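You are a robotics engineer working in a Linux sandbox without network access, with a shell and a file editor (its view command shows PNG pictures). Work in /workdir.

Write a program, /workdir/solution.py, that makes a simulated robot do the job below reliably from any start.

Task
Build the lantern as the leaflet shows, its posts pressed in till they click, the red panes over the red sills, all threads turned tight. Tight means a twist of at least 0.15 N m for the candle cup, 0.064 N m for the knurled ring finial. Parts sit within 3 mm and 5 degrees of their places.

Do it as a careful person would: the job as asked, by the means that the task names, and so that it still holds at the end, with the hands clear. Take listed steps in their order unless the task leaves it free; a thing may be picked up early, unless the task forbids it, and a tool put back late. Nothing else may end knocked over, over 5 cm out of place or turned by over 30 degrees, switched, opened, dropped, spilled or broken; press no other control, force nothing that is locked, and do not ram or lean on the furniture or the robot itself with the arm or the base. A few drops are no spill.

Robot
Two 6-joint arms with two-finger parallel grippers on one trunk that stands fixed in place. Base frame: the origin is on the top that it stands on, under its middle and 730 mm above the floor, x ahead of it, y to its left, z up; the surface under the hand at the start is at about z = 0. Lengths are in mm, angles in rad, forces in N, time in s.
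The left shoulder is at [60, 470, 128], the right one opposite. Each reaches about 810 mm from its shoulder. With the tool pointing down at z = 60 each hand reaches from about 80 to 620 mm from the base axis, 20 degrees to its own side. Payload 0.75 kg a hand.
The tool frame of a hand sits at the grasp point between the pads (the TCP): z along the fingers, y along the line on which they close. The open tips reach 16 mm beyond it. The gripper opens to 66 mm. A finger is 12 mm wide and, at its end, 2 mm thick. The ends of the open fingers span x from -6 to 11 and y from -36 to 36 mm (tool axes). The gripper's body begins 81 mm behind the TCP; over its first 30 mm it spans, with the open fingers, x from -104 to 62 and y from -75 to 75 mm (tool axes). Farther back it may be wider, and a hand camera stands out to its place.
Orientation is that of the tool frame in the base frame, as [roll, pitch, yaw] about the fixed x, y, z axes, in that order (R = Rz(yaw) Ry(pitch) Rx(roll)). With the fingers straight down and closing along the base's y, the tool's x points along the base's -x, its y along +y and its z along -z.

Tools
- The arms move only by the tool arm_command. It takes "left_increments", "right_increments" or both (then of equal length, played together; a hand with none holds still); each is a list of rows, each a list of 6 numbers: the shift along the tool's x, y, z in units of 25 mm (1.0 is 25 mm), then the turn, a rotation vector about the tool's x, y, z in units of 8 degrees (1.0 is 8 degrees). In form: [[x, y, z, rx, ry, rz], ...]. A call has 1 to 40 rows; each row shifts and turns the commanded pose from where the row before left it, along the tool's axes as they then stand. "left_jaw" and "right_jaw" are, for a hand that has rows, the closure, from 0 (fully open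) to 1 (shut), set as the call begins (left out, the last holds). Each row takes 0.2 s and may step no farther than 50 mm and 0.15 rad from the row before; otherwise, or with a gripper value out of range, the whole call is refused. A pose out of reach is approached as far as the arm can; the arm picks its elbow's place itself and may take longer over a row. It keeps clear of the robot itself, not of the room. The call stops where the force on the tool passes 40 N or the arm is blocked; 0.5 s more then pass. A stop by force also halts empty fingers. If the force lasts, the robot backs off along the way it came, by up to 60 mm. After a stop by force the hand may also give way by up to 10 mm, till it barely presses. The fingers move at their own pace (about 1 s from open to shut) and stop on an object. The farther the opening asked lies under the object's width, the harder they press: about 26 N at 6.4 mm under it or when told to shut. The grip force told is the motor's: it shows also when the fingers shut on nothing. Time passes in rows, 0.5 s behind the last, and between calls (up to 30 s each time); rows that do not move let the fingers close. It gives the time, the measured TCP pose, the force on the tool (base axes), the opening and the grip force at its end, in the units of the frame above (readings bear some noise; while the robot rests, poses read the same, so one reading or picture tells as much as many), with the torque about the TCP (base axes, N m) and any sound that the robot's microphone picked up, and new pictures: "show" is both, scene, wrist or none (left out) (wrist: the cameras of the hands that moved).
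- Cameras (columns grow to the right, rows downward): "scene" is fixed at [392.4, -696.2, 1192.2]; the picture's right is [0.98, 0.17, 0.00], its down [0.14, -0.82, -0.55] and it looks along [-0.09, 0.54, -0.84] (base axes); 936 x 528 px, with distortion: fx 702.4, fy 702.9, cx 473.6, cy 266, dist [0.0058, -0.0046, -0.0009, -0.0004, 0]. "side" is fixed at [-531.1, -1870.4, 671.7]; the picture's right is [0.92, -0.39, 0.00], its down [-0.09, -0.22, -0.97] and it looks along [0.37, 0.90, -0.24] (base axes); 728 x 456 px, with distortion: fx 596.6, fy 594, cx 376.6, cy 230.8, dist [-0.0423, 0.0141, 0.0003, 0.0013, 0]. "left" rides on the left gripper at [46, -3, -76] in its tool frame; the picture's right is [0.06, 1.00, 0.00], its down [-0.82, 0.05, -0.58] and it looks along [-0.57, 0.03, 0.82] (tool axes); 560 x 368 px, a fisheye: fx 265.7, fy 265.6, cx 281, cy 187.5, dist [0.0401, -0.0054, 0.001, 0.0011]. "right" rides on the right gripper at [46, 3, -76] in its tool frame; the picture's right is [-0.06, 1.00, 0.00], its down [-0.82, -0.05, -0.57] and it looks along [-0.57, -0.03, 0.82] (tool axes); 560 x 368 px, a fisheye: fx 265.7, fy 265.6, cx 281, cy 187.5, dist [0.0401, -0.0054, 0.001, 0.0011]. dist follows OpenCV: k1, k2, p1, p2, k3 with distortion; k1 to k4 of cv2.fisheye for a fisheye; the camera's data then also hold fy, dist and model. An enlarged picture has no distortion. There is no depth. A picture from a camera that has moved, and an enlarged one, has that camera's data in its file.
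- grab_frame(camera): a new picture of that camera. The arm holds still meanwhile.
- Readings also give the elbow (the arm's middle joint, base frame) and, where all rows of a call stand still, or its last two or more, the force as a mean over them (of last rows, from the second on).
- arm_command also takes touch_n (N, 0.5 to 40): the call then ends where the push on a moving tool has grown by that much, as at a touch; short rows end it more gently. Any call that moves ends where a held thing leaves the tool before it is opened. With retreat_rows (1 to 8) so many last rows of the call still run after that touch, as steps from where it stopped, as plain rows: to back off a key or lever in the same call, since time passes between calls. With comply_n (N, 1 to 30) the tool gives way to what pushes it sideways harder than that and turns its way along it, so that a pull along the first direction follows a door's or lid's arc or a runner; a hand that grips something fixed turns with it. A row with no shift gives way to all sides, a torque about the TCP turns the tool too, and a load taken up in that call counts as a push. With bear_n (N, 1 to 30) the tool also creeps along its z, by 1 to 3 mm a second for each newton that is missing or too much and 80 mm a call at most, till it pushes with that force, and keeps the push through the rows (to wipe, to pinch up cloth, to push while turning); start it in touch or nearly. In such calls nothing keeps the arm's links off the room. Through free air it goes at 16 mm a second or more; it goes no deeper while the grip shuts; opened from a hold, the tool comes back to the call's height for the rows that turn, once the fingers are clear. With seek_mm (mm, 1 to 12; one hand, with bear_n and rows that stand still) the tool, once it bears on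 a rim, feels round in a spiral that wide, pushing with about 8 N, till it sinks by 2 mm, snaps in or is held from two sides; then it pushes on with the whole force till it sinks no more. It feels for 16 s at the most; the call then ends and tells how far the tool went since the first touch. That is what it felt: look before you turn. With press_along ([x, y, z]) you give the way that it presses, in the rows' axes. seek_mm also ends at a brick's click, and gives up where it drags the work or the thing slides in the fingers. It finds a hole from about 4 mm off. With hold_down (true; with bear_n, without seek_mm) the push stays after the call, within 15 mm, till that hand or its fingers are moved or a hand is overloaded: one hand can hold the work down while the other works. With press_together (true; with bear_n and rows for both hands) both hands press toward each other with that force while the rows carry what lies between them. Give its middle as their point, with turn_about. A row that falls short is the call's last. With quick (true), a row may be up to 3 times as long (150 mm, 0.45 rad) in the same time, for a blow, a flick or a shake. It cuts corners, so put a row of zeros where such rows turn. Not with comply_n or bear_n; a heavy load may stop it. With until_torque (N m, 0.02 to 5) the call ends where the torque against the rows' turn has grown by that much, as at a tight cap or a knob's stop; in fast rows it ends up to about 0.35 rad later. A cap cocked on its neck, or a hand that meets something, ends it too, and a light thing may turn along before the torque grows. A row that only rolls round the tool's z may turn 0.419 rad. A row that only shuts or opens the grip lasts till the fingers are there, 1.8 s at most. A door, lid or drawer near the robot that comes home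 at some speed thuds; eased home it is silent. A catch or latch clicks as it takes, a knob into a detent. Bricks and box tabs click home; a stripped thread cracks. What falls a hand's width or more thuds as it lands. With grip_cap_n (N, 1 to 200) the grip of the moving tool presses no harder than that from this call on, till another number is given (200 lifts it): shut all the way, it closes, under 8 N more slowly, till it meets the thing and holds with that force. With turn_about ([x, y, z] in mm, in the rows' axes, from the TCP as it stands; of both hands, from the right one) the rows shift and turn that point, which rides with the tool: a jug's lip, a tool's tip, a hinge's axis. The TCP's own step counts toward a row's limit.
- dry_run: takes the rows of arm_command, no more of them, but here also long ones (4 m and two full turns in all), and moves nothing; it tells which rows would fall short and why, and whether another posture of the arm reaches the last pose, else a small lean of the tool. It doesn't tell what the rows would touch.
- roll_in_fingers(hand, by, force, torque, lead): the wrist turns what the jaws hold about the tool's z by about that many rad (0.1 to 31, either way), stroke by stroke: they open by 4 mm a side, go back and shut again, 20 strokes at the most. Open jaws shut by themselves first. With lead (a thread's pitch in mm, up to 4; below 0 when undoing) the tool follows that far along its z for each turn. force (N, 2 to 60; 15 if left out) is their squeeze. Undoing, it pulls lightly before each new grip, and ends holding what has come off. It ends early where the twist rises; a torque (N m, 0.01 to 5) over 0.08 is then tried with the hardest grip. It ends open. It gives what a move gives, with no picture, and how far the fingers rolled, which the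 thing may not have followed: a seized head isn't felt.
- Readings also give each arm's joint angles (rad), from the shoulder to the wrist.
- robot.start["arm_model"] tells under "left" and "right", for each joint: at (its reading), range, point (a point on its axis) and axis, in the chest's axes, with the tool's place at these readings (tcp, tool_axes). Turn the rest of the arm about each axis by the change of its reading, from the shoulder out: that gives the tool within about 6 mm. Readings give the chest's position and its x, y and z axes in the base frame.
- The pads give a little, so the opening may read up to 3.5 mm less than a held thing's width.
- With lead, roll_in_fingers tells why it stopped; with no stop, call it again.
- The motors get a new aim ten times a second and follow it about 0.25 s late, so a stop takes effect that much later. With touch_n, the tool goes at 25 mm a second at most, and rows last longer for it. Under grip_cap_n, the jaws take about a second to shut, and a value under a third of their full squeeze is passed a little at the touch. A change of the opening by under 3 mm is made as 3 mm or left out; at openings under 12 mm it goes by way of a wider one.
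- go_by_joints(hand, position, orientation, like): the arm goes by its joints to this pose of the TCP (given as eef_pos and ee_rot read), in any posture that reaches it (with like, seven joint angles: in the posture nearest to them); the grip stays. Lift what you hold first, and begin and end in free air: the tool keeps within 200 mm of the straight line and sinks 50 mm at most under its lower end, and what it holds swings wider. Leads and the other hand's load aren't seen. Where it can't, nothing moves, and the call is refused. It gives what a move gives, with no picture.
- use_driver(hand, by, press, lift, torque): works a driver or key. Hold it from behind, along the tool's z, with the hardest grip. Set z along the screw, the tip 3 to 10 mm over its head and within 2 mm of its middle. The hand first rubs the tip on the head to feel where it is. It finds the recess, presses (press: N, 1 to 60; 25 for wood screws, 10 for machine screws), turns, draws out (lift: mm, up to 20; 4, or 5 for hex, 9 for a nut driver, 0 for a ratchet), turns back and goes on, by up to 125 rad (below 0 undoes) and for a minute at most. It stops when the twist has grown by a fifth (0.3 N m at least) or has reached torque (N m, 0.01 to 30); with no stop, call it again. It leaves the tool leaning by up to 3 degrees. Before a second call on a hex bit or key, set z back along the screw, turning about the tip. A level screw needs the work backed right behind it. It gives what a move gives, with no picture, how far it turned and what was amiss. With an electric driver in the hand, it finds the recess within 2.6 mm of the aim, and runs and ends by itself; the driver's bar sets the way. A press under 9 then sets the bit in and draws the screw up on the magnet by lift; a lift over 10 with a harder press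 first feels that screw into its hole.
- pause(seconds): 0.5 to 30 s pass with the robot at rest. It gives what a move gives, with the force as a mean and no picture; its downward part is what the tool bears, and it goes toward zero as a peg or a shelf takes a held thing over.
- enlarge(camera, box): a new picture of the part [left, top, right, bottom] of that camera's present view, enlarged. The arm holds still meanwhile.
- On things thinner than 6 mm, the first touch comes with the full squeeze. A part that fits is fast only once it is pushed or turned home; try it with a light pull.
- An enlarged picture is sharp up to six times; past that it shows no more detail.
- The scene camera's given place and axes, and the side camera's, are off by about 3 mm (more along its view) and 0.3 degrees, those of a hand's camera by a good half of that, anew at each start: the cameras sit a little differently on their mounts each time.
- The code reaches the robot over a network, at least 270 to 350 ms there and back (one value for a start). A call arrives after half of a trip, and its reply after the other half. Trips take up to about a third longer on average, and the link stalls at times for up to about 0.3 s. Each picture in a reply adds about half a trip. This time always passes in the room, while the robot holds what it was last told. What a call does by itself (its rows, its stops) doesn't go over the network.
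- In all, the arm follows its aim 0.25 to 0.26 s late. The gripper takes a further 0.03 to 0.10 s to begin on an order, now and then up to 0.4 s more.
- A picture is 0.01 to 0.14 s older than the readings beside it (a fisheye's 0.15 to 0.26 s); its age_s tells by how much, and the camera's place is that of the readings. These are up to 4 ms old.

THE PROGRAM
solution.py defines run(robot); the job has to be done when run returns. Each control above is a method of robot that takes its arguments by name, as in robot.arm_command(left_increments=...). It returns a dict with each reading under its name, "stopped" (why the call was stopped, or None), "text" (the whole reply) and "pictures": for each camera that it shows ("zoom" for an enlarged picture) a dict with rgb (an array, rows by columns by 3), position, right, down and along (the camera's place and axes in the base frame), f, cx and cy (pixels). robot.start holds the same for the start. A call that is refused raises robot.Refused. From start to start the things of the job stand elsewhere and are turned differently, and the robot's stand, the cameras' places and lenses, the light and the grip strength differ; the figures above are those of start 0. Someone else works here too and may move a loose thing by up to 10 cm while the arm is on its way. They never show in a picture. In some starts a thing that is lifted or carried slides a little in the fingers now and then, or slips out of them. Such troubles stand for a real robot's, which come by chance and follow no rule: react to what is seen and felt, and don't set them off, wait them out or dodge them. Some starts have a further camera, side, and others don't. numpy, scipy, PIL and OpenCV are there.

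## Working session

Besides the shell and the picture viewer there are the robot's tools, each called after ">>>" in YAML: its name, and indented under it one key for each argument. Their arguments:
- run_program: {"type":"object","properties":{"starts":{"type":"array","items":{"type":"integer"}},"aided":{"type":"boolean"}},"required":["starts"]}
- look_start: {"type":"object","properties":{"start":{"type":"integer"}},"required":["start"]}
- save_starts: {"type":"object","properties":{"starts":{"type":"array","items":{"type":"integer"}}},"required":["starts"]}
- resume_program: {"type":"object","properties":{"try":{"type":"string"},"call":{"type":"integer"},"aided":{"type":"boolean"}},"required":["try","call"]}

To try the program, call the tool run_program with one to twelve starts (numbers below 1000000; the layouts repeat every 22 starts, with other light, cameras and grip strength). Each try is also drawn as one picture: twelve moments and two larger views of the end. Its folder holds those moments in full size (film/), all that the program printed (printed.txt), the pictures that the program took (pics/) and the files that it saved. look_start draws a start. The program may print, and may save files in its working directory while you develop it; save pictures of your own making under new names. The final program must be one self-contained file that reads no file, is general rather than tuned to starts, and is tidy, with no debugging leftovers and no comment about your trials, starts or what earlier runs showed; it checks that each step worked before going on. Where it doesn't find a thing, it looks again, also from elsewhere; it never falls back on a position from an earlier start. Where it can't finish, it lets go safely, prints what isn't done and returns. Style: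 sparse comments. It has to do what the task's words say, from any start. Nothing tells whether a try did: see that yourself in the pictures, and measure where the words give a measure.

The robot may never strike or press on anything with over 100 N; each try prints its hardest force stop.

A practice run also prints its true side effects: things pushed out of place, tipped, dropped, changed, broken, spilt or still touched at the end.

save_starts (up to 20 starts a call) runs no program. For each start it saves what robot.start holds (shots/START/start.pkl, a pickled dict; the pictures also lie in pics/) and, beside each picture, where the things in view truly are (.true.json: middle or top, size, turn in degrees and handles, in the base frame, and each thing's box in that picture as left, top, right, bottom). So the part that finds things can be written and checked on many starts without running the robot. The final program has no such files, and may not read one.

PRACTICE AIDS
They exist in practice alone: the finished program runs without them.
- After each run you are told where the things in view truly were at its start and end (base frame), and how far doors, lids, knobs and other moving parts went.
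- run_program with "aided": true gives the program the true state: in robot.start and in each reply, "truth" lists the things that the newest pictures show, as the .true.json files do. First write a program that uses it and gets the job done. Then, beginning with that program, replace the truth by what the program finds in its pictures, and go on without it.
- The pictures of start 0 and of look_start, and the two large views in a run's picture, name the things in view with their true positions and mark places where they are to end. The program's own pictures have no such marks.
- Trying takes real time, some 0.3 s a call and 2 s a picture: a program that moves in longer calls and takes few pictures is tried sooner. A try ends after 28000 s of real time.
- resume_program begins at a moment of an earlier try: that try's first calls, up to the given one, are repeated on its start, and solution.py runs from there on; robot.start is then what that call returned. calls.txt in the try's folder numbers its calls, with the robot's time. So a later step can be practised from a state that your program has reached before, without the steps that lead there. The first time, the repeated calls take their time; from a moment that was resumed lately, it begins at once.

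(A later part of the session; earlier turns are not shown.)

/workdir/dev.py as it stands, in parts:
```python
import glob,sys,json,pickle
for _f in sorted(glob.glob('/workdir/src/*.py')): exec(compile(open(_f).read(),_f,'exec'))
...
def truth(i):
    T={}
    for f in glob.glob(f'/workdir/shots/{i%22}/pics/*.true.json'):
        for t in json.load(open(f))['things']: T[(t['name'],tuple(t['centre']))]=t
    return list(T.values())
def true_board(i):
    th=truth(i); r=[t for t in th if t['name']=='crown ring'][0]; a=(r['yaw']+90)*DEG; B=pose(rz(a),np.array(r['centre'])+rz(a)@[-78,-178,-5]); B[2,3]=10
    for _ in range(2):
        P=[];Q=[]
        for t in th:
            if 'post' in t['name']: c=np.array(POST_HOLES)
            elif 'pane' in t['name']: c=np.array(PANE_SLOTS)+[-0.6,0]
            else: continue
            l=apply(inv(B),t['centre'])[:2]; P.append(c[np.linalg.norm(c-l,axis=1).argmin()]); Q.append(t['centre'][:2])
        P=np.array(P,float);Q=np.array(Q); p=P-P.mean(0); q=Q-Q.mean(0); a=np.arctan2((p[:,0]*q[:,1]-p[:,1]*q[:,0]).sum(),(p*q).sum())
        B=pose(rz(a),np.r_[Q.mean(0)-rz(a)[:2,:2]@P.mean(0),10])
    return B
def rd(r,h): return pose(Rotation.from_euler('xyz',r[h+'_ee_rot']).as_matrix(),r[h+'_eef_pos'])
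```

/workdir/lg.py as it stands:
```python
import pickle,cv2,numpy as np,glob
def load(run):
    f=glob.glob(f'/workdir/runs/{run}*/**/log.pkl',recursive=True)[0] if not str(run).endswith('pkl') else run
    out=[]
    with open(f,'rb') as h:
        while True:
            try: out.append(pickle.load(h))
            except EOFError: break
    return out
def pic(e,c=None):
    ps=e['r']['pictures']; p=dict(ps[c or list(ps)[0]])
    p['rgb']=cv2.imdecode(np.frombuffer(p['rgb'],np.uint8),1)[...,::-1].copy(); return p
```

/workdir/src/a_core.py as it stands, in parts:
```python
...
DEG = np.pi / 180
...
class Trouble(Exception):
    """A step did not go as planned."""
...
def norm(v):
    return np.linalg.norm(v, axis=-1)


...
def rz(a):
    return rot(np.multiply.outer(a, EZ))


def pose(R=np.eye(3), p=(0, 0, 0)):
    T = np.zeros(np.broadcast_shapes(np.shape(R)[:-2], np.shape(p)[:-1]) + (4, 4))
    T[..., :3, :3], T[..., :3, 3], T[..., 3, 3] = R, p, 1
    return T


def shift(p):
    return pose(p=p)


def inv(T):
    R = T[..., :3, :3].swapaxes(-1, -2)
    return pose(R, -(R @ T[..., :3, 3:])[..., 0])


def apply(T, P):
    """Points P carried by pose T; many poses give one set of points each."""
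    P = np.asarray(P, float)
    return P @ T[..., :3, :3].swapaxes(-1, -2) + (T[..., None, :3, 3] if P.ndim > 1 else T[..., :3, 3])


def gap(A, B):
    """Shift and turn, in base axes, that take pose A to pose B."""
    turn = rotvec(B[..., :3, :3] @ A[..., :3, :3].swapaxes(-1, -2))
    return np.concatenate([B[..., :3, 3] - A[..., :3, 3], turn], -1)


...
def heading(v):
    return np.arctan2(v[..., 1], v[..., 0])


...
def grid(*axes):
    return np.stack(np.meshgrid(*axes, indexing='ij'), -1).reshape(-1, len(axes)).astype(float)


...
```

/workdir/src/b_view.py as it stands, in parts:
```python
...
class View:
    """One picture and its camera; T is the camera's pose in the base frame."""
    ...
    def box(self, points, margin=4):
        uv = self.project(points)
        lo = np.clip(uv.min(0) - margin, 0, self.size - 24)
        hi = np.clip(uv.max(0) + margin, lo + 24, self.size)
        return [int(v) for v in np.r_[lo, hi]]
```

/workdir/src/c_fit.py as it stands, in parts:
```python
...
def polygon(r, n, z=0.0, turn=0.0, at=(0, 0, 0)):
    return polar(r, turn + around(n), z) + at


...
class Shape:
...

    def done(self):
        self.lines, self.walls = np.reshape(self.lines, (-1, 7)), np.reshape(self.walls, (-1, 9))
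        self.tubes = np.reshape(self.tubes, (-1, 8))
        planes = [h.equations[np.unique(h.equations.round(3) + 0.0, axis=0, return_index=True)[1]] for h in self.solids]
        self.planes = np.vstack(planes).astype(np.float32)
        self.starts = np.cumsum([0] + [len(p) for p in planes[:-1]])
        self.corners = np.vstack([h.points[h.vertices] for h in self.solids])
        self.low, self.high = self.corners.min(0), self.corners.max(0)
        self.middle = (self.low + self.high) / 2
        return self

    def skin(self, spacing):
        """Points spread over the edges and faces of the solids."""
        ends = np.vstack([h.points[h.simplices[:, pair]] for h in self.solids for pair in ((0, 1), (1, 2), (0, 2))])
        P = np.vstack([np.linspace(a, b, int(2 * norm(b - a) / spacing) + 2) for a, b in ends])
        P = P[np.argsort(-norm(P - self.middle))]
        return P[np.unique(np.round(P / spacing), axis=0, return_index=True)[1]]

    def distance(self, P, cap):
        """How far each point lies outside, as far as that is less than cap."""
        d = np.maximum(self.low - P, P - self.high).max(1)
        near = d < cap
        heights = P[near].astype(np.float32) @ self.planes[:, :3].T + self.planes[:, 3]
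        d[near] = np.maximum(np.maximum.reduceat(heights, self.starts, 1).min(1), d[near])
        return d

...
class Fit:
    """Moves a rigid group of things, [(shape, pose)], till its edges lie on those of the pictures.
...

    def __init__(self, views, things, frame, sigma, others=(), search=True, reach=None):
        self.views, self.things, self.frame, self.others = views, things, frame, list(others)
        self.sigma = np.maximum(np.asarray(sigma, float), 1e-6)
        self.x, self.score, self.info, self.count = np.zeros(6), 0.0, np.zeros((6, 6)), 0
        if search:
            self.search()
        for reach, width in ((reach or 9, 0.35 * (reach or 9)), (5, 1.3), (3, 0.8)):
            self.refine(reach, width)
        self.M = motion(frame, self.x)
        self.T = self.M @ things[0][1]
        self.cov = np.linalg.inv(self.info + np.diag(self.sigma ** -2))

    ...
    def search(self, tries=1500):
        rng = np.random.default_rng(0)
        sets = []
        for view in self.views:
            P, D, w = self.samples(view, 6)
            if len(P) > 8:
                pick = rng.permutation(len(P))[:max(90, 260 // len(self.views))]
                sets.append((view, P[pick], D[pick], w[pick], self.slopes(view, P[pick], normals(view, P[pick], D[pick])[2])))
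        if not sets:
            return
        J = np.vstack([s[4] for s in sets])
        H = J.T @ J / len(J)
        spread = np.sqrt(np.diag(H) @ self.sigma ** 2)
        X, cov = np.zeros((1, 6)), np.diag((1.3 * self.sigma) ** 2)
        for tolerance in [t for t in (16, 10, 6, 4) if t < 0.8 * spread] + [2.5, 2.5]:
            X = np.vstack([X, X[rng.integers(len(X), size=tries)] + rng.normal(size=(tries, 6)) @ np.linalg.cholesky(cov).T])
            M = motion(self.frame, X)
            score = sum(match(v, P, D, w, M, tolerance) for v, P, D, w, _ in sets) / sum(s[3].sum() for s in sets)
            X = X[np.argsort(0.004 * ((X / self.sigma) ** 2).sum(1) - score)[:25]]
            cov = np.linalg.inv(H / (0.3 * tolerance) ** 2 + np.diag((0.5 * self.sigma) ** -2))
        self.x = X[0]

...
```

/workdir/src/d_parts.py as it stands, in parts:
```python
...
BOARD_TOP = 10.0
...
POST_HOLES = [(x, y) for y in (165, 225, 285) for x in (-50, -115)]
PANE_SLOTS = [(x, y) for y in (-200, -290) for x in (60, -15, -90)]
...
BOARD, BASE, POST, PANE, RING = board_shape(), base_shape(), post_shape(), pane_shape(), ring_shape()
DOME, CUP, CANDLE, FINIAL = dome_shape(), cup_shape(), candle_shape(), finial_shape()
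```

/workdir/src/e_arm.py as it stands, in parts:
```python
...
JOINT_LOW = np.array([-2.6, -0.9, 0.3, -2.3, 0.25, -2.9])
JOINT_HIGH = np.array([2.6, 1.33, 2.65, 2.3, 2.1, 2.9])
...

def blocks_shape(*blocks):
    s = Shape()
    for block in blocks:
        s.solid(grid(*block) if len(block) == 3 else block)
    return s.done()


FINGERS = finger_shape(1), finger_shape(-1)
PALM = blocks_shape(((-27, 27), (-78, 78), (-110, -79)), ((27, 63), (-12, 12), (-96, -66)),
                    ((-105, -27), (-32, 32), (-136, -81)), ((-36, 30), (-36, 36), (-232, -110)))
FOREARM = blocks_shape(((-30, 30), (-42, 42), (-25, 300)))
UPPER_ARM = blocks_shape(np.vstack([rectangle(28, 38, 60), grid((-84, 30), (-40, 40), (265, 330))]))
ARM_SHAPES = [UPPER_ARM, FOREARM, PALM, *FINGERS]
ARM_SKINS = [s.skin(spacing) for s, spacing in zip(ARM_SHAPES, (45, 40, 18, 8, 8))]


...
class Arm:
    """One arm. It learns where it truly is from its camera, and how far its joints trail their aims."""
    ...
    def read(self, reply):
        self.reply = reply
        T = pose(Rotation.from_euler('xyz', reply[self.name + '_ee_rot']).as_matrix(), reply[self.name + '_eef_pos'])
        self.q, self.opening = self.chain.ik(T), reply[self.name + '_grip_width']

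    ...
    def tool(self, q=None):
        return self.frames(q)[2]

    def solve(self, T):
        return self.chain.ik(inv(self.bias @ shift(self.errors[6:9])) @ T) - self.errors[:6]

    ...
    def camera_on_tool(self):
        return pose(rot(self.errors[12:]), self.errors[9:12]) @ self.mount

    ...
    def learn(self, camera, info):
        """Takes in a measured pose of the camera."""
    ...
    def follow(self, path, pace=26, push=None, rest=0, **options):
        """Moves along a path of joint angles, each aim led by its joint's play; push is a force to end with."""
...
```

```bash
cd /workdir && export OMP_NUM_THREADS=1 OPENBLAS_NUM_THREADS=1 && cat > src/f_bench.py <<'E'


# ---------------------------------------------------------------- the bench: what stands where, and ways round it

FAR = 45.0
ROOM = blocks_shape(((-900, 900), (-900, 900), (-80, -BOARD_TOP)), ((400, 500), (-900, 900), (-20, 1000)),
                    ((315, 400), (-900, 310), (290, 400)), ((-900, 900), (580, 680), (-20, 1000)),
                    ((-900, -170), (492, 600), (320, 440)),
                    [(x, y, z) for x, z in ((176, -10), (325, 262), (380, 262), (380, -10)) for y in (-235, 235)])
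MAST = blocks_shape(np.vstack([polygon(58, 8), polygon(58, 8, 110), polygon(40, 8, 700, at=(-60, 0, 0))]))
PEDESTAL = blocks_shape(np.vstack([polygon(108, 8, z) for z in (0, 20)]), np.vstack([polygon(66, 8, z) for z in (0, 165)]))


class Thing:
    def __init__(self, name, shape, T=None, firm=False):
        self.name, self.shape, self.T, self.firm, self.placed = name, shape, T, firm, False

    @property
    def centre(self):
        return apply(self.T, self.shape.middle)

    @property
    def corners(self):
        return apply(self.T, self.shape.corners)


def kit_at(T):
    """The board with the things that have set places on it."""
    things = [Thing('board', BOARD, T, True), Thing('base', BASE, T @ pose(rz(30 * DEG)), True)]
    things += [Thing('post', POST, T @ pose(rz(30 * DEG), (x, y, 0)), True) for x, y in POST_HOLES]
    return things + [Thing('pane', PANE, T @ shift((x, y, 0))) for x, y in PANE_SLOTS]


def models(things):
    return [(t.shape, t.T) for t in things]


def find_kit(views):
    """Where the board lies, and the score of that find."""
    best = None
    for x, y in grid((300, 400), (-70, 40, 150)):
        T = shift((x, y, BOARD_TOP))
        fit = Fit(views, models(kit_at(T)), T, (40, 40, 3, 0.004, 0.004, 0.12), polish=False)
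        best = fit if best is None or fit.match > best.match else best
    fit = Fit(views, models(kit_at(best.T)), best.T, (6, 6, 5, 0.005, 0.005, 0.015))
    return fit.T, fit.score


class Bench:
    def __init__(self, robot):
        self.robot, self.things = robot, []
        self.arms = [Arm(robot, 'left'), Arm(robot, 'right')]
        self.random = np.random.default_rng(0)

    def other(self, arm):
        return self.arms[arm is self.arms[0]]

    def standing(self, but=()):
        """All things whose place is known; those in a hand go with it."""
        for arm in self.arms:
            if arm.held:
                arm.held.T = arm.tool() @ arm.hold
        return [t for t in self.things if t.T is not None and t not in but]

    # ------------------------------------------------------------ looking

    def picture(self, arm, points=None):
        """A picture from a hand, enlarged round some points if they are given."""
        arm.lens.T = arm.tool() @ arm.camera_on_tool()
        if points is None:
            view = View(self.robot.grab_frame(camera=arm.name)['pictures'][arm.name])
        else:
            view = View(self.robot.enlarge(camera=arm.name, box=arm.lens.box(points))['pictures']['zoom'])
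        view.T, view.arm = arm.lens.T, arm
        view.blockers = [(s, inv(view.T) @ T, 1.5) for s, T in arm.parts()[3:] + self.other(arm).parts()]
        return view

    def look(self, arm, points=None, marks=None):
        """A picture whose camera has been placed by the things that stand firm in it."""
        view = self.picture(arm, points)
        marks = marks or [t for t in self.standing() if t.firm]
        spread = 1.5 * arm.spread()
        others = models(self.standing(marks))
        for search in (False, True)[int(spread[:3].max() > 4):]:
            fit = Fit([view], models(marks), shift(arm.tool()[:3, 3]), spread, others, search)
            if search:
                fit = Fit([view], models(marks), fit.frame, spread, others, False, 4, fit.x)
            if fit.count < 40 or fit.score > 0.5:
                break
        view.score = fit.score if fit.count >= 40 else 0
        if view.score > 0.4:
            view.T = inv(fit.M) @ view.T
            arm.learn(view.T, fit.info)
        return view

    # ------------------------------------------------------------ keeping clear

    def clearance(self, arm, Q, opening=None, load=None, but=(), alone=False):
        """How near the arm, with its load (shape, hold), comes to anything at each set of joint angles."""
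        Q = np.reshape(Q, (-1, 6))
        parts = arm.parts(Q, opening)
        points = [apply(T, skin) for (_, T), skin in zip(parts, ARM_SKINS)]
        if load:
            points.append(apply(parts[2][1] @ load[1], load[0].points))
        P, hand = np.concatenate(points, 1), np.concatenate(points[2:], 1)
        least = UPPER_ARM.distance(apply(inv(parts[0][1]), hand).reshape(-1, 3), FAR).reshape(len(Q), -1).min(1)
        other = self.other(arm)
        obstacles = models(self.standing(list(but) + [arm.held] + [other.held] * alone))
        obstacles += [(ROOM, self.things[0].T), (MAST, np.eye(4))] + ([] if alone else other.parts())
        for X, (shape, T) in [(P, o) for o in obstacles] + [(hand, (PEDESTAL, shift(a.chain.shoulder * [1, 1, 0])))
                                                             for a in self.arms]:
            near = norm(X - apply(T, shape.middle)) < norm(shape.high - shape.middle) + FAR
            if near.any():
                d = np.full(near.shape, FAR)
                d[near] = shape.distance(apply(inv(T), X[near]), FAR)
                least = np.minimum(least, d.min(1))
        return np.minimum(least, FAR)

    def route(self, arm, goal, margin=22):
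        """A path of joint angles from here to the goal that keeps clear of everything."""
        load = arm.held and (arm.held.shape, arm.hold)
        ends = np.array([arm.q, goal])
        tips, room = arm.tool(ends)[:, :3, 3], self.clearance(arm, ends, None, load)

        def length(a, b):
            return norm((b - a) * [400, 500, 350, 120, 200, 80])

        def free(a, b):
            Q = np.linspace(a, b, int(length(a, b) / 16) + 2)
            for part in (Q[2::5], Q):
                away = norm(arm.tool(part)[:, None, :3, 3] - tips)
                needed = np.minimum(margin, (room - 1.5 + 0.15 * away).min(1))
                if len(part) and (self.clearance(arm, part, None, load) < needed).any():
                    return False
            return True

        if free(*ends):
            return [goal]
        trees = [[[ends[0]]], [[ends[1]]]]
        for attempt in range(160):
            tree, rest = trees[attempt % 2], trees[1 - attempt % 2]
            branch = tree[self.random.integers(len(tree))] if attempt > 30 else tree[0]
            rise, wide = self.random.uniform(0.05, 0.45), min(1.0, attempt / 40)
            via = branch[-1] + rise * np.array([0, -1, 0, 0, 1, 0]) * (1 + wide)
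            via += wide * self.random.normal(size=6) * [0.25, 0.1, 0.25, 0.2, 0.3, 0.4]
            via = np.clip(via, JOINT_LOW, JOINT_HIGH)
            if free(branch[-1], via):
                tree.append(branch + [via])
                for other in sorted(rest, key=lambda b: length(b[-1], via))[:3]:
                    if free(via, other[-1]):
                        path = tree[-1] + other[::-1]
                        return (path[::-1] if attempt % 2 else path)[1:]
        raise Trouble('no clear way for the %s arm' % arm.name)

    def travel(self, arm, T, **options):
        """Takes the tool to pose T through free air."""
        arm.bias = np.eye(4)
        if not arm.follow(self.route(arm, arm.solve(T)), **options):
            raise Trouble('the %s arm was stopped: %s' % (arm.name, arm.reply['stopped']))
E
python3 - <<'E'
s=open('/workdir/src/c_fit.py').read()
s=s.replace("def __init__(self, views, things, frame, sigma, others=(), search=True, reach=None):","def __init__(self, views, things, frame, sigma, others=(), search=True, reach=9, x=(0,) * 6, polish=True):")
s=s.replace("self.x, self.score, self.info, self.count = np.zeros(6), 0.0, np.zeros((6, 6)), 0","self.x, self.info = np.array(x, float), np.zeros((6, 6))\n        self.match = self.score = self.count = 0")
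s=s.replace("for reach, width in ((reach or 9, 0.35 * (reach or 9)), (5, 1.3), (3, 0.8)):","for reach, width in ((reach, 0.35 * reach), (5, 1.3), (3, 0.8)) if polish else ():")
s=s.replace("""            X = X[np.argsort(0.004 * ((X / self.sigma) ** 2).sum(1) - score)[:25]]
""","""            order = np.argsort(0.004 * ((X / self.sigma) ** 2).sum(1) - score)
            X, self.match = X[order[:25]], score[order[0]]
""")
s=s.replace("""        self.middle = (self.low + self.high) / 2
        return self

    def skin(self, spacing):
        \"\"\"Points spread over the edges and faces of the solids.\"\"\"
""","""        self.middle = (self.low + self.high) / 2
""").replace("def done(self):","def done(self, spacing=8):").replace("        return P[np.unique(np.round(P / spacing), axis=0, return_index=True)[1]]","        self.points = P[np.unique(np.round(P / spacing), axis=0, return_index=True)[1]]\n        return self")
open('/workdir/src/c_fit.py','w').write(s)
s=open('/workdir/src/e_arm.py').read()
s=s.replace("def blocks_shape(*blocks):","def blocks_shape(spacing, *blocks):").replace("""block) == 3 else block)
    return s.done()""","""block) == 3 else block)
    return s.done(spacing)""").replace("PALM = blocks_shape(","PALM = blocks_shape(18, ").replace("FOREARM = blocks_shape(","FOREARM = blocks_shape(40, ").replace("UPPER_ARM = blocks_shape(","UPPER_ARM = blocks_shape(45, ")
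s=s.replace("ARM_SKINS = [s.skin(spacing) for s, spacing in zip(ARM_SHAPES, (45, 40, 18, 8, 8))]\n","")
open('/workdir/src/e_arm.py','w').write(s)
s=open('/workdir/src/f_bench.py').read()
for n in('ROOM','MAST','PEDESTAL'): s=s.replace(n+" = blocks_shape(",n+" = blocks_shape(500, ")
s=s.replace("[apply(T, skin) for (_, T), skin in zip(parts, ARM_SKINS)]","[apply(T, shape.points) for shape, T in parts]")
open('/workdir/src/f_bench.py','w').write(s)
s=open('/workdir/dev.py').read()
s=s.replace("import glob,sys,json,pickle","import glob,sys,json,pickle,time\nfrom scipy import optimize,ndimage").replace("[:2,:2]@P.mean(0),10])\n","[:2,:2]@P.mean(0),10])\n")
s+='''
class Fake:
    def __init__(self,start): self.start=start
def start_of(i): return pickle.load(open(f'/workdir/shots/{i%22}/start.pkl','rb'))
'''
open('/workdir/dev.py','w').write(s)
E
cat > t1.py <<'E'
from dev import *
print([len(s.points) for s in (POST,PANE,RING,DOME,CUP,CANDLE,FINIAL)])
for i in range(22):
    s=start_of(i); b=Bench(Fake(s)); v=View(s['pictures']['scene'])
    v.blockers=[(sh,inv(v.T)@T,8) for a in b.arms for sh,T in a.parts()]
    t=time.time(); T,sc=find_kit([v]); print(i,'%.2f'%sc,gap(true_board(i),T)*[1,1,1,57,57,57],'%.1fs'%(time.time()-t),[round(t['yaw']-heading(true_board(i)[:,0])/DEG) for t in truth(i) if 'post' in t['name']])
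E
python3 t1.py
```

```text
[134, 54, 280, 563, 108, 118, 43]
0 0.71 [-1.34  1.29 -4.91 -0.   -0.21  0.38] 2.2s [-90, -90, -90, -90, -90, -90]
1 0.66 [-6.31  4.21  2.01  0.42 -0.23  0.01] 1.5s [-90, -90, -90, -90, -90, -90]
2 0.78 [ 0.09  1.65 -2.46  0.15 -0.29  0.15] 1.9s [-90, -90, -90, -90, -90, -90]
3 0.80 [ 0.12 -2.1   6.55  0.15 -0.36  0.09] 1.9s [-90, -90, -90, -90, -90, -90]
4 0.77 [ 1.82 -9.05  2.2  -0.08 -0.62  0.01] 2.0s [-90, -90, -90, -90, -90, -90]
5 0.73 [ 1.42 -3.31 -2.26 -0.25 -0.17  0.13] 1.9s [-90, -90, -90, -90, -90, -90]
6 0.72 [ 1.92  0.22 -1.21 -0.09 -0.12  0.4 ] 1.9s [-90, -90, -90, -90, -90, -90]
7 0.67 [-2.93 -0.87 -2.55  0.07 -0.06  0.18] 1.9s [-90, -90, -90, -90, -90, -90]
8 0.69 [ 0.93  1.54 -2.85  0.24 -0.21 -0.  ] 1.9s [-90, -90, -90, -90, -90, -90]
9 0.76 [-2.79  1.28  1.52  0.21 -0.12  0.08] 2.2s [-90, -90, -90, -90, -90, -90]
10 0.73 [ 0.51  1.71 -4.8  -0.21 -0.12 -0.  ] 2.2s [-90, -90, -90, -90, -90, -90]
11 0.72 [-0.58  0.62  5.36  0.24 -0.31  0.09] 2.0s [-90, -90, -90, -90, -90, -90]
12 0.66 [ 2.91 -4.39 -1.37 -0.06 -0.01  0.02] 1.9s [-90, -90, -90, -90, -90, -90]
13 0.76 [ 0.09  3.14  6.14  0.35 -0.27  0.04] 1.9s [-90, -90, -90, -90, -90, -90]
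14 0.71 [-0.69  8.38  2.53 -0.03 -0.06  0.2 ] 2.0s [-90, -90, -90, -90, -90, -90]
15 0.76 [ 2.33  3.02  1.74  0.38 -0.49  0.12] 1.9s [-90, -90, -90, -90, -90, -90]
16 0.67 [-6.43  3.06  4.26  0.42 -0.23  0.44] 1.9s [-90, -90, -90, -90, -90, -90]
17 0.66 [-0.23  9.61  2.31  0.35 -0.09  0.17] 1.5s [-90, -90, -90, -90, -90, -90]
18 0.74 [ 0.52  4.09  4.15  0.09 -0.39  0.14] 1.8s [-90, -90, -90, -90, -90, -90]
19 0.72 [ 1.85 -0.84  1.85  0.1  -0.36 -0.01] 1.9s [-90, -90, -90, -90, -90, -90]
20 0.59 [ 2.92 15.63 -3.49  0.17  0.03  0.24] 1.2s [-90, -90, -90, -90, -90, -90]
21 0.72 [-1.09 -3.84 -2.35 -0.31  0.07 -0.17] 2.0s [-90, -90, -90, -90, -90, -90]
```

```bash
cd /workdir; ls; wc -l src/*; cat src/a_core.py src/b_view.py src/c_fit.py
```

```text
cal1.py
cal2.py
cal3.py
cal4.py
dev.py
exp1.py
exp2.py
exp3.py
exp4.py
exp5.py
lg.py
m_base.py
m_parts.py
m_parts2.py
mont.py
old
pics
rec.py
runs
shots
solution.py
src
start0
t1.py
t2.py
tab.py
v
   98 src/a_core.py
   64 src/b_view.py
  259 src/c_fit.py
  139 src/d_parts.py
  225 src/e_arm.py
  159 src/f_bench.py
  944 total
import cv2
import numpy as np
from scipy.spatial import ConvexHull
from scipy.spatial.transform import Rotation

DEG = np.pi / 180
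EX, EY, EZ = np.eye(3)


class Trouble(Exception):
    """A step did not go as planned."""


# ---------------------------------------------------------------- geometry

def norm(v):
    return np.linalg.norm(v, axis=-1)


def unit(v):
    return np.asarray(v, float) / np.maximum(norm(v), 1e-12)[..., None]


def rot(v):
    v = np.array(v, float)
    return Rotation.from_rotvec(v.reshape(-1, 3)).as_matrix().reshape(v.shape + (3,))


def rotvec(R):
    return Rotation.from_matrix(np.array(R).reshape(-1, 3, 3)).as_rotvec().reshape(R.shape[:-1])


def rx(a):
    return rot(np.multiply.outer(a, EX))


def ry(a):
    return rot(np.multiply.outer(a, EY))


def rz(a):
    return rot(np.multiply.outer(a, EZ))


def pose(R=np.eye(3), p=(0, 0, 0)):
    T = np.zeros(np.broadcast_shapes(np.shape(R)[:-2], np.shape(p)[:-1]) + (4, 4))
    T[..., :3, :3], T[..., :3, 3], T[..., 3, 3] = R, p, 1
    return T


def shift(p):
    return pose(p=p)


def inv(T):
    R = T[..., :3, :3].swapaxes(-1, -2)
    return pose(R, -(R @ T[..., :3, 3:])[..., 0])


def apply(T, P):
    """Points P carried by pose T; many poses give one set of points each."""
    P = np.asarray(P, float)
    return P @ T[..., :3, :3].swapaxes(-1, -2) + (T[..., None, :3, 3] if P.ndim > 1 else T[..., :3, 3])


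def gap(A, B):
    """Shift and turn, in base axes, that take pose A to pose B."""
    turn = rotvec(B[..., :3, :3] @ A[..., :3, :3].swapaxes(-1, -2))
    return np.concatenate([B[..., :3, 3] - A[..., :3, 3], turn], -1)


def moved(T, d):
    return pose(rot(d[..., 3:]) @ T[..., :3, :3], T[..., :3, 3] + d[..., :3])


def wrap(a, period=2 * np.pi):
    return (a + period / 2) % period - period / 2


def heading(v):
    return np.arctan2(v[..., 1], v[..., 0])


def polar(r, a, z=0.0):
    return np.stack(np.broadcast_arrays(r * np.cos(a), r * np.sin(a), z), -1).astype(float)


def around(n):
    return np.arange(n) * 2 * np.pi / n


def grid(*axes):
    return np.stack(np.meshgrid(*axes, indexing='ij'), -1).reshape(-1, len(axes)).astype(float)


def down(yaw=0.0, lean=0.0):
    """Tool axes with the fingers down; the camera looks toward yaw, and lean tips the fingers that way."""
    return rz(yaw) @ ry(np.pi - lean)


# ---------------------------------------------------------------- pictures

class View:
    """One picture and its camera; T is the camera's pose in the base frame."""

    def __init__(self, data):
        self.rgb = data['rgb']
        self.size = np.array(self.rgb.shape[1::-1])
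        self.f = np.array([data['f'], data.get('fy', data['f'])])
        self.c = np.array([data['cx'], data['cy']])
        self.kind, self.dist = data.get('model'), np.array(data.get('dist', ()), float)
        axes = np.array([data['right'], data['down'], data['along']], float).T
        self.T = pose(rot(rotvec(axes)), data['position'])
        self.blockers, self.cache = [], {}

    def pixels(self, C):
        z = np.maximum(C[..., 2:], 1e-3)
        xy = C[..., :2] / z
        if self.kind == 'fisheye':
            r = np.maximum(np.linalg.norm(C[..., :2], axis=-1, keepdims=True), 1e-9)
            t = np.minimum(np.arctan2(r, C[..., 2:]), 1.7)
            xy = C[..., :2] / r * t * np.polyval(np.r_[self.dist[::-1], 1], t * t)
        elif self.kind:
            k1, k2, p1, p2, k3 = self.dist
            x, y = np.moveaxis(np.clip(xy, -1.3, 1.3), -1, 0)
            r2 = x * x + y * y
            g = r2 * (k1 + r2 * (k2 + r2 * k3))
            xy = xy + np.stack([x * g + 2 * p1 * x * y + p2 * (r2 + 2 * x * x),
                                y * g + 2 * p2 * x * y + p1 * (r2 + 2 * y * y)], -1)
        return xy * self.f + self.c

    def project(self, P):
        return self.pixels(apply(inv(self.T), P))

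    def rays(self, uv):
        uv = np.asarray(uv, float)
        flat = uv.reshape(-1, 1, 2)
        K = np.array([[self.f[0], 0, self.c[0]], [0, self.f[1], self.c[1]], [0, 0, 1]])
        if self.kind == 'fisheye':
            xy = cv2.fisheye.undistortPoints(flat, K, self.dist)
        else:
            xy = cv2.undistortPoints(flat, K, self.dist if self.kind else None)
        d = np.c_[xy.reshape(-1, 2), np.ones(len(flat))] @ self.T[:3, :3].T
        return unit(d).reshape(uv.shape[:-1] + (3,))

    def on_plane(self, uv, z):
        d = self.rays(uv)
        return self.T[:3, 3] + d * ((z - self.T[2, 3]) / d[..., 2:])

    def inside(self, uv, margin=0):
        return ((uv >= margin) & (uv <= self.size - 1 - margin)).all(-1)

    def scale(self, p):
        """Pixels to the millimetre at point p."""
        C = apply(inv(self.T), p)
        return self.f[0] / max(np.linalg.norm(C) if self.kind == 'fisheye' else C[2], 1)

    def box(self, points, margin=4):
        uv = self.project(points)
        lo = np.clip(uv.min(0) - margin, 0, self.size - 24)
        hi = np.clip(uv.max(0) + margin, lo + 24, self.size)
        return [int(v) for v in np.r_[lo, hi]]


# ---------------------------------------------------------------- edge models

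def polygon(r, n, z=0.0, turn=0.0, at=(0, 0, 0)):
    return polar(r, turn + around(n), z) + at


def rectangle(x, y, z=0.0):
    return np.array([[x, y, z], [-x, y, z], [-x, -y, z], [x, -y, z]], float)


class Shape:
    """Edges that show in pictures, round walls that show as outlines, and convex solids that hide things."""

    def __init__(self):
        self.lines, self.walls, self.tubes, self.solids = [], [], [], []

    def line(self, a, b, weight=1.0):
        self.lines.append(np.r_[a, b, weight])

    def loop(self, points, weight=1.0):
        for a, b in zip(points, np.roll(points, -1, 0)):
            self.line(a, b, weight)

    def circle(self, r, z, weight=1.0, at=(0, 0, 0)):
        self.loop(polygon(r * 1.002, 40, z, at=at), weight)

    def solid(self, points):
        self.solids.append(ConvexHull(points))

    def prism(self, low, high, top=1.0, sides=1.0, foot=0.0):
        self.solid(np.vstack([low, high]))
        for points, weight in ((high, top), (low, foot)):
            if weight:
                self.loop(points, weight)
        for a, b in zip(low, high) if sides else ():
            self.line(a, b, sides)

    def wall(self, profile, weight=1.0, solid=True, at=(0, 0, 0)):
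        """A smooth round wall through the points (r, z), about an axis along z."""
        r, z = np.array(profile, float).T
        slope = np.gradient(r, z)
        for i in range(len(r) - 1 if weight else 0):
            self.walls.append([r[i], z[i], slope[i], r[i + 1], z[i + 1], slope[i + 1], weight, at[0], at[1]])
        if solid:
            self.solid(np.vstack([polygon(a, 14, b, at=at) for a, b in profile]))

    def tube(self, points, r, weight=1.0):
        self.tubes += [np.r_[a, b, weight, r] for a, b in zip(points[:-1], points[1:])]

    def done(self, spacing=8):
        self.lines, self.walls = np.reshape(self.lines, (-1, 7)), np.reshape(self.walls, (-1, 9))
        self.tubes = np.reshape(self.tubes, (-1, 8))
        planes = [h.equations[np.unique(h.equations.round(3) + 0.0, axis=0, return_index=True)[1]] for h in self.solids]
        self.planes = np.vstack(planes).astype(np.float32)
        self.starts = np.cumsum([0] + [len(p) for p in planes[:-1]])
        self.corners = np.vstack([h.points[h.vertices] for h in self.solids])
        self.low, self.high = self.corners.min(0), self.corners.max(0)
        self.middle = (self.low + self.high) / 2
        ends = np.vstack([h.points[h.simplices[:, pair]] for h in self.solids for pair in ((0, 1), (1, 2), (0, 2))])
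        P = np.vstack([np.linspace(a, b, int(2 * norm(b - a) / spacing) + 2) for a, b in ends])
        P = P[np.argsort(-norm(P - self.middle))]
        self.points = P[np.unique(np.round(P / spacing), axis=0, return_index=True)[1]]
        return self

    def distance(self, P, cap):
        """How far each point lies outside, as far as that is less than cap."""
        d = np.maximum(self.low - P, P - self.high).max(1)
        near = d < cap
        heights = P[near].astype(np.float32) @ self.planes[:, :3].T + self.planes[:, 3]
        d[near] = np.maximum(np.maximum.reduceat(heights, self.starts, 1).min(1), d[near])
        return d

    def segments(self, eye):
        r0, z0, s0, r1, z1, s1, weight, x, y = self.walls.T
        ex, ey, at = eye[0] - x, eye[1] - y, np.c_[x, y, 0 * x]
        c0, c1 = ((r + s * (eye[2] - z)) / np.maximum(np.hypot(ex, ey), 1e-6) for r, z, s in ((r0, z0, s0), (r1, z1, s1)))
        weight = weight * (np.maximum(np.abs(c0), np.abs(c1)) < 0.98)
        A, B = self.tubes[:, :3], self.tubes[:, 3:6]
        aside = unit(np.cross(B - A, eye - (A + B) / 2)) * self.tubes[:, 7:]
        out = [self.lines]
        for side in (-1, 1):
            a0, a1 = (np.arctan2(ey, ex) + side * np.arccos(np.clip(c, -1, 1)) for c in (c0, c1))
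            out.append(np.c_[polar(r0, a0, z0) + at, polar(r1, a1, z1) + at, weight])
            out.append(np.c_[A + side * aside, B + side * aside, self.tubes[:, 6]])
        return np.vstack(out)

    def hides(self, eye, P, margin=-0.25):
        ray = np.where(np.abs(P - eye) < 1e-9, 1e-9, P - eye)
        a, b = (self.low - 3 - eye) / ray, (self.high + 3 - eye) / ray
        hidden = np.maximum(np.minimum(a, b).max(1), 0) < np.minimum(np.maximum(a, b).min(1), 1)
        if hidden.any():
            near, far = (X.astype(np.float32) @ self.planes[:, :3].T + (self.planes[:, 3] - np.float32(margin))
                         for X in (P[hidden], eye))
            t = near / np.where(near == far, np.float32(1e-6), near - far)
            enter = np.maximum.reduceat(np.where(near > 0, np.where(far > 0, 2, t), 0), self.starts, 1)
            hidden[hidden] = (enter < np.minimum.reduceat(np.where(far > 0, t, 1), self.starts, 1)).any(1)
        return hidden


def outline(view, shape, T, others=(), step=5.0, clip=True):
    """Visible edge points of a shape at pose T: points, directions (both in base axes) and weights."""
    eye = view.T[:3, 3]
    S = shape.segments(apply(inv(T), eye))
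    S = S[S[:, 6] > 0]
    A, B = apply(T, S[:, :3]), apply(T, S[:, 3:6])
    a, b = view.project(A), view.project(B)
    ends = np.r_[0, np.cumsum(np.minimum(np.linalg.norm(b - a, axis=1), 1500))]
    at = np.arange(0.5 * step, ends[-1], step)
    index = np.searchsorted(ends, at) - 1
    t = (at - ends[index]) / np.maximum(np.diff(ends)[index], 1e-9)
    D = (B - A)[index]
    P, weight = A[index] + D * t[:, None], S[index, 6]
    keep = apply(inv(view.T), P)[:, 2] > 10
    if clip:
        keep &= view.inside(view.project(P), 4)
    blockers = [(shape, T, -0.25)] + [(s, U, -0.25) for s, U in others if s is not shape or U is not T]
    for s, U, margin in [(s, view.T @ U, margin) for s, U, margin in view.blockers] + blockers:
        if keep.any():
            R, p = U[:3, :3], U[:3, 3]
            keep[keep] = ~s.hides((eye - p) @ R, (P[keep] - p) @ R, margin)
    return P[keep], unit(D[keep]), weight[keep]


def smooth(view, blur):
    if ('smooth', blur) not in view.cache:
        view.cache['smooth', blur] = cv2.GaussianBlur(np.log(view.rgb.astype(np.float32) + 40), (0, 0), blur)
    return view.cache['smooth', blur]


def edge_maps(view, spread):
    """How clearly an edge of each of 8 directions passes within some pixels of each pixel."""
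    if ('maps', spread) not in view.cache:
        image = smooth(view, 1.0)
        gx, gy = (cv2.Sobel(image, cv2.CV_32F, i, 1 - i) / 8 for i in (1, 0))
        xx, yy, xy = (cv2.GaussianBlur(v.sum(2), (0, 0), 0.8) for v in (gx * gx, gy * gy, gx * gy))
        size, angle = np.sqrt(np.hypot(xx - yy, 2 * xy)), np.arctan2(2 * xy, xx - yy)
        clear = size ** 2 / (size ** 2 + (0.03 + 2 * np.median(size)) ** 2)
        disc = cv2.getStructuringElement(cv2.MORPH_ELLIPSE, (2 * int(spread * 0.6) + 1,) * 2)
        maps = np.array([cv2.GaussianBlur(cv2.dilate(clear * np.maximum(np.cos(angle - k * np.pi / 4), 0) ** 2, disc),
                                          (0, 0), 0.5 * spread) for k in range(8)], np.float32)
        view.cache['maps', spread] = maps - 0.7 * maps.mean(0)
    return view.cache['maps', spread]


def normals(view, P, D):
    uv = view.project(P)
    along = unit(view.project(P + 0.2 * D) - uv)
    return uv, along, along[..., ::-1] * [-1, 1]


def match(view, P, D, weight, motions, spread):
    """Scores many rigid motions of a set of edge points."""
    maps = edge_maps(view, spread)
    normal = normals(view, P, D)[2]
    bins = np.round(np.arctan2(normal[:, 1], normal[:, 0]) * 8 / np.pi).astype(int) % 8
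    M = (inv(view.T) @ motions).astype(np.float32)
    uv = view.pixels(np.einsum('hij,nj->hni', M[:, :3, :3], P.astype(np.float32), optimize=True) + M[:, None, :3, 3])
    u, v = np.moveaxis(np.clip(np.rint(uv), 0, view.size - 1).astype(int), -1, 0)
    return (maps[bins, v, u] * view.inside(uv, 2)) @ weight


def edge_candidates(view, uv, along, normal, reach, count=5):
    """Offsets and clearness of the strongest edges across each model edge."""
    blur = 0.7 if reach < 9 else 1.0 if reach < 20 else 1.6
    d = np.arange(-np.ceil(reach) - 2, np.ceil(reach) + 3)
    grid = uv[:, None] + normal[:, None] * d[:, None]
    profile = sum(cv2.remap(smooth(view, blur), (grid + s * blur * along[:, None]).astype(np.float32), None,
                            cv2.INTER_CUBIC, borderMode=cv2.BORDER_REPLICATE) for s in (-3, -1.5, 0, 1.5, 3)) / 5
    g = np.linalg.norm(profile[:, 2:] - profile[:, :-2], axis=2) * blur
    a, b, c = g[:, :-2], g[:, 1:-1], g[:, 2:]
    offset = d[2:-2] + np.clip(0.5 * (a - c) / np.minimum(a - 2 * b + c, -1e-9), -0.5, 0.5)
    floor = 0.02 + 2 * np.percentile(g, 30)
    clear = b * b / (b * b + floor ** 2) * (b >= a) * (b > c) * (0.4 + 0.6 * b / (b.max(1, keepdims=True) + 1e-9))
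    best = np.argsort(-clear, 1)[:, :count]
    return np.take_along_axis(offset, best, 1), np.take_along_axis(clear, best, 1)


def motion(frame, x):
    """Rigid motions from shifts and turns along a frame's axes."""
    return frame @ pose(rot(x[..., 3:]), x[..., :3]) @ inv(frame)


class Fit:
    """Moves a rigid group of things, [(shape, pose)], till its edges lie on those of the pictures.

    sigma says how far it may be off along and about the axes of frame."""

    def __init__(self, views, things, frame, sigma, others=(), search=True, reach=9, x=(0,) * 6, polish=True):
        self.views, self.things, self.frame, self.others = views, things, frame, list(others)
        self.sigma = np.maximum(np.asarray(sigma, float), 1e-6)
        self.x, self.info = np.array(x, float), np.zeros((6, 6))
        self.match = self.score = self.count = 0
        if search:
            self.search()
        for reach, width in ((reach, 0.35 * reach), (5, 1.3), (3, 0.8)) if polish else ():
            self.refine(reach, width)
        self.M = motion(frame, self.x)
        self.T = self.M @ things[0][1]
        self.cov = np.linalg.inv(self.info + np.diag(self.sigma ** -2))

    def samples(self, view, step, clip=True):
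        M = motion(self.frame, self.x)
        things = [(s, M @ T) for s, T in self.things]
        parts = [outline(view, s, T, things + self.others, step, clip) for s, T in things]
        return [np.concatenate(v) for v in zip(*parts)]

    def slopes(self, view, P, normal):
        """Pixels across each edge for each unit of the six motions."""
        uv = view.project(P)
        g = np.stack([((view.project(P + 0.1 * e) - uv) * normal).sum(1) / 0.1 for e in np.eye(3)], 1)
        R = self.frame[:3, :3]
        return np.c_[g @ R, np.cross(P - self.frame[:3, 3] - R @ self.x[:3], g) @ R]

    def search(self, tries=1500):
        rng = np.random.default_rng(0)
        sets = []
        for view in self.views:
            P, D, w = self.samples(view, 6)
            if len(P) > 8:
                pick = rng.permutation(len(P))[:max(90, 260 // len(self.views))]
                sets.append((view, P[pick], D[pick], w[pick], self.slopes(view, P[pick], normals(view, P[pick], D[pick])[2])))
        if not sets:
            return
        J = np.vstack([s[4] for s in sets])
        H = J.T @ J / len(J)
        spread = np.sqrt(np.diag(H) @ self.sigma ** 2)
        X, cov = np.zeros((1, 6)), np.diag((1.3 * self.sigma) ** 2)
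        for tolerance in [t for t in (16, 10, 6, 4) if t < 0.8 * spread] + [2.5, 2.5]:
            X = np.vstack([X, X[rng.integers(len(X), size=tries)] + rng.normal(size=(tries, 6)) @ np.linalg.cholesky(cov).T])
            M = motion(self.frame, X)
            score = sum(match(v, P, D, w, M, tolerance) for v, P, D, w, _ in sets) / sum(s[3].sum() for s in sets)
            order = np.argsort(0.004 * ((X / self.sigma) ** 2).sum(1) - score)
            X, self.match = X[order[:25]], score[order[0]]
            cov = np.linalg.inv(H / (0.3 * tolerance) ** 2 + np.diag((0.5 * self.sigma) ** -2))
        self.x = X[0]

    def refine(self, reach, width):
        rows = []
        for view in self.views:
            P, D, w = self.samples(view, 5)
            if len(P):
                uv, along, normal = normals(view, P, D)
                rows.append((self.slopes(view, P, normal), w) + edge_candidates(view, uv, along, normal, reach))
        if not rows:
            return
        J, w, offset, clear = (np.concatenate(v) for v in zip(*rows))
        dx = np.zeros(6)
        for s in np.geomspace(width, 0.55 * width, 7):
            near = clear * np.exp(-0.5 * ((offset - (J @ dx)[:, None]) / s) ** 2) + 1e-12
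            found = near.sum(1)
            k = w * found / (found + 0.12) / (s * s * 12)
            self.info = (J * k[:, None]).T @ J
            target = (near * offset).sum(1) / found
            dx = np.linalg.solve(self.info + np.diag(self.sigma ** -2), (k * target) @ J - self.x / self.sigma ** 2)
        self.x = self.x + dx
        near = clear * np.exp(-0.5 * ((offset - (J @ dx)[:, None]) / 1.0) ** 2)
        self.score, self.count = np.minimum(1.5 * near.max(1), 1) @ w / w.sum(), len(w)
```

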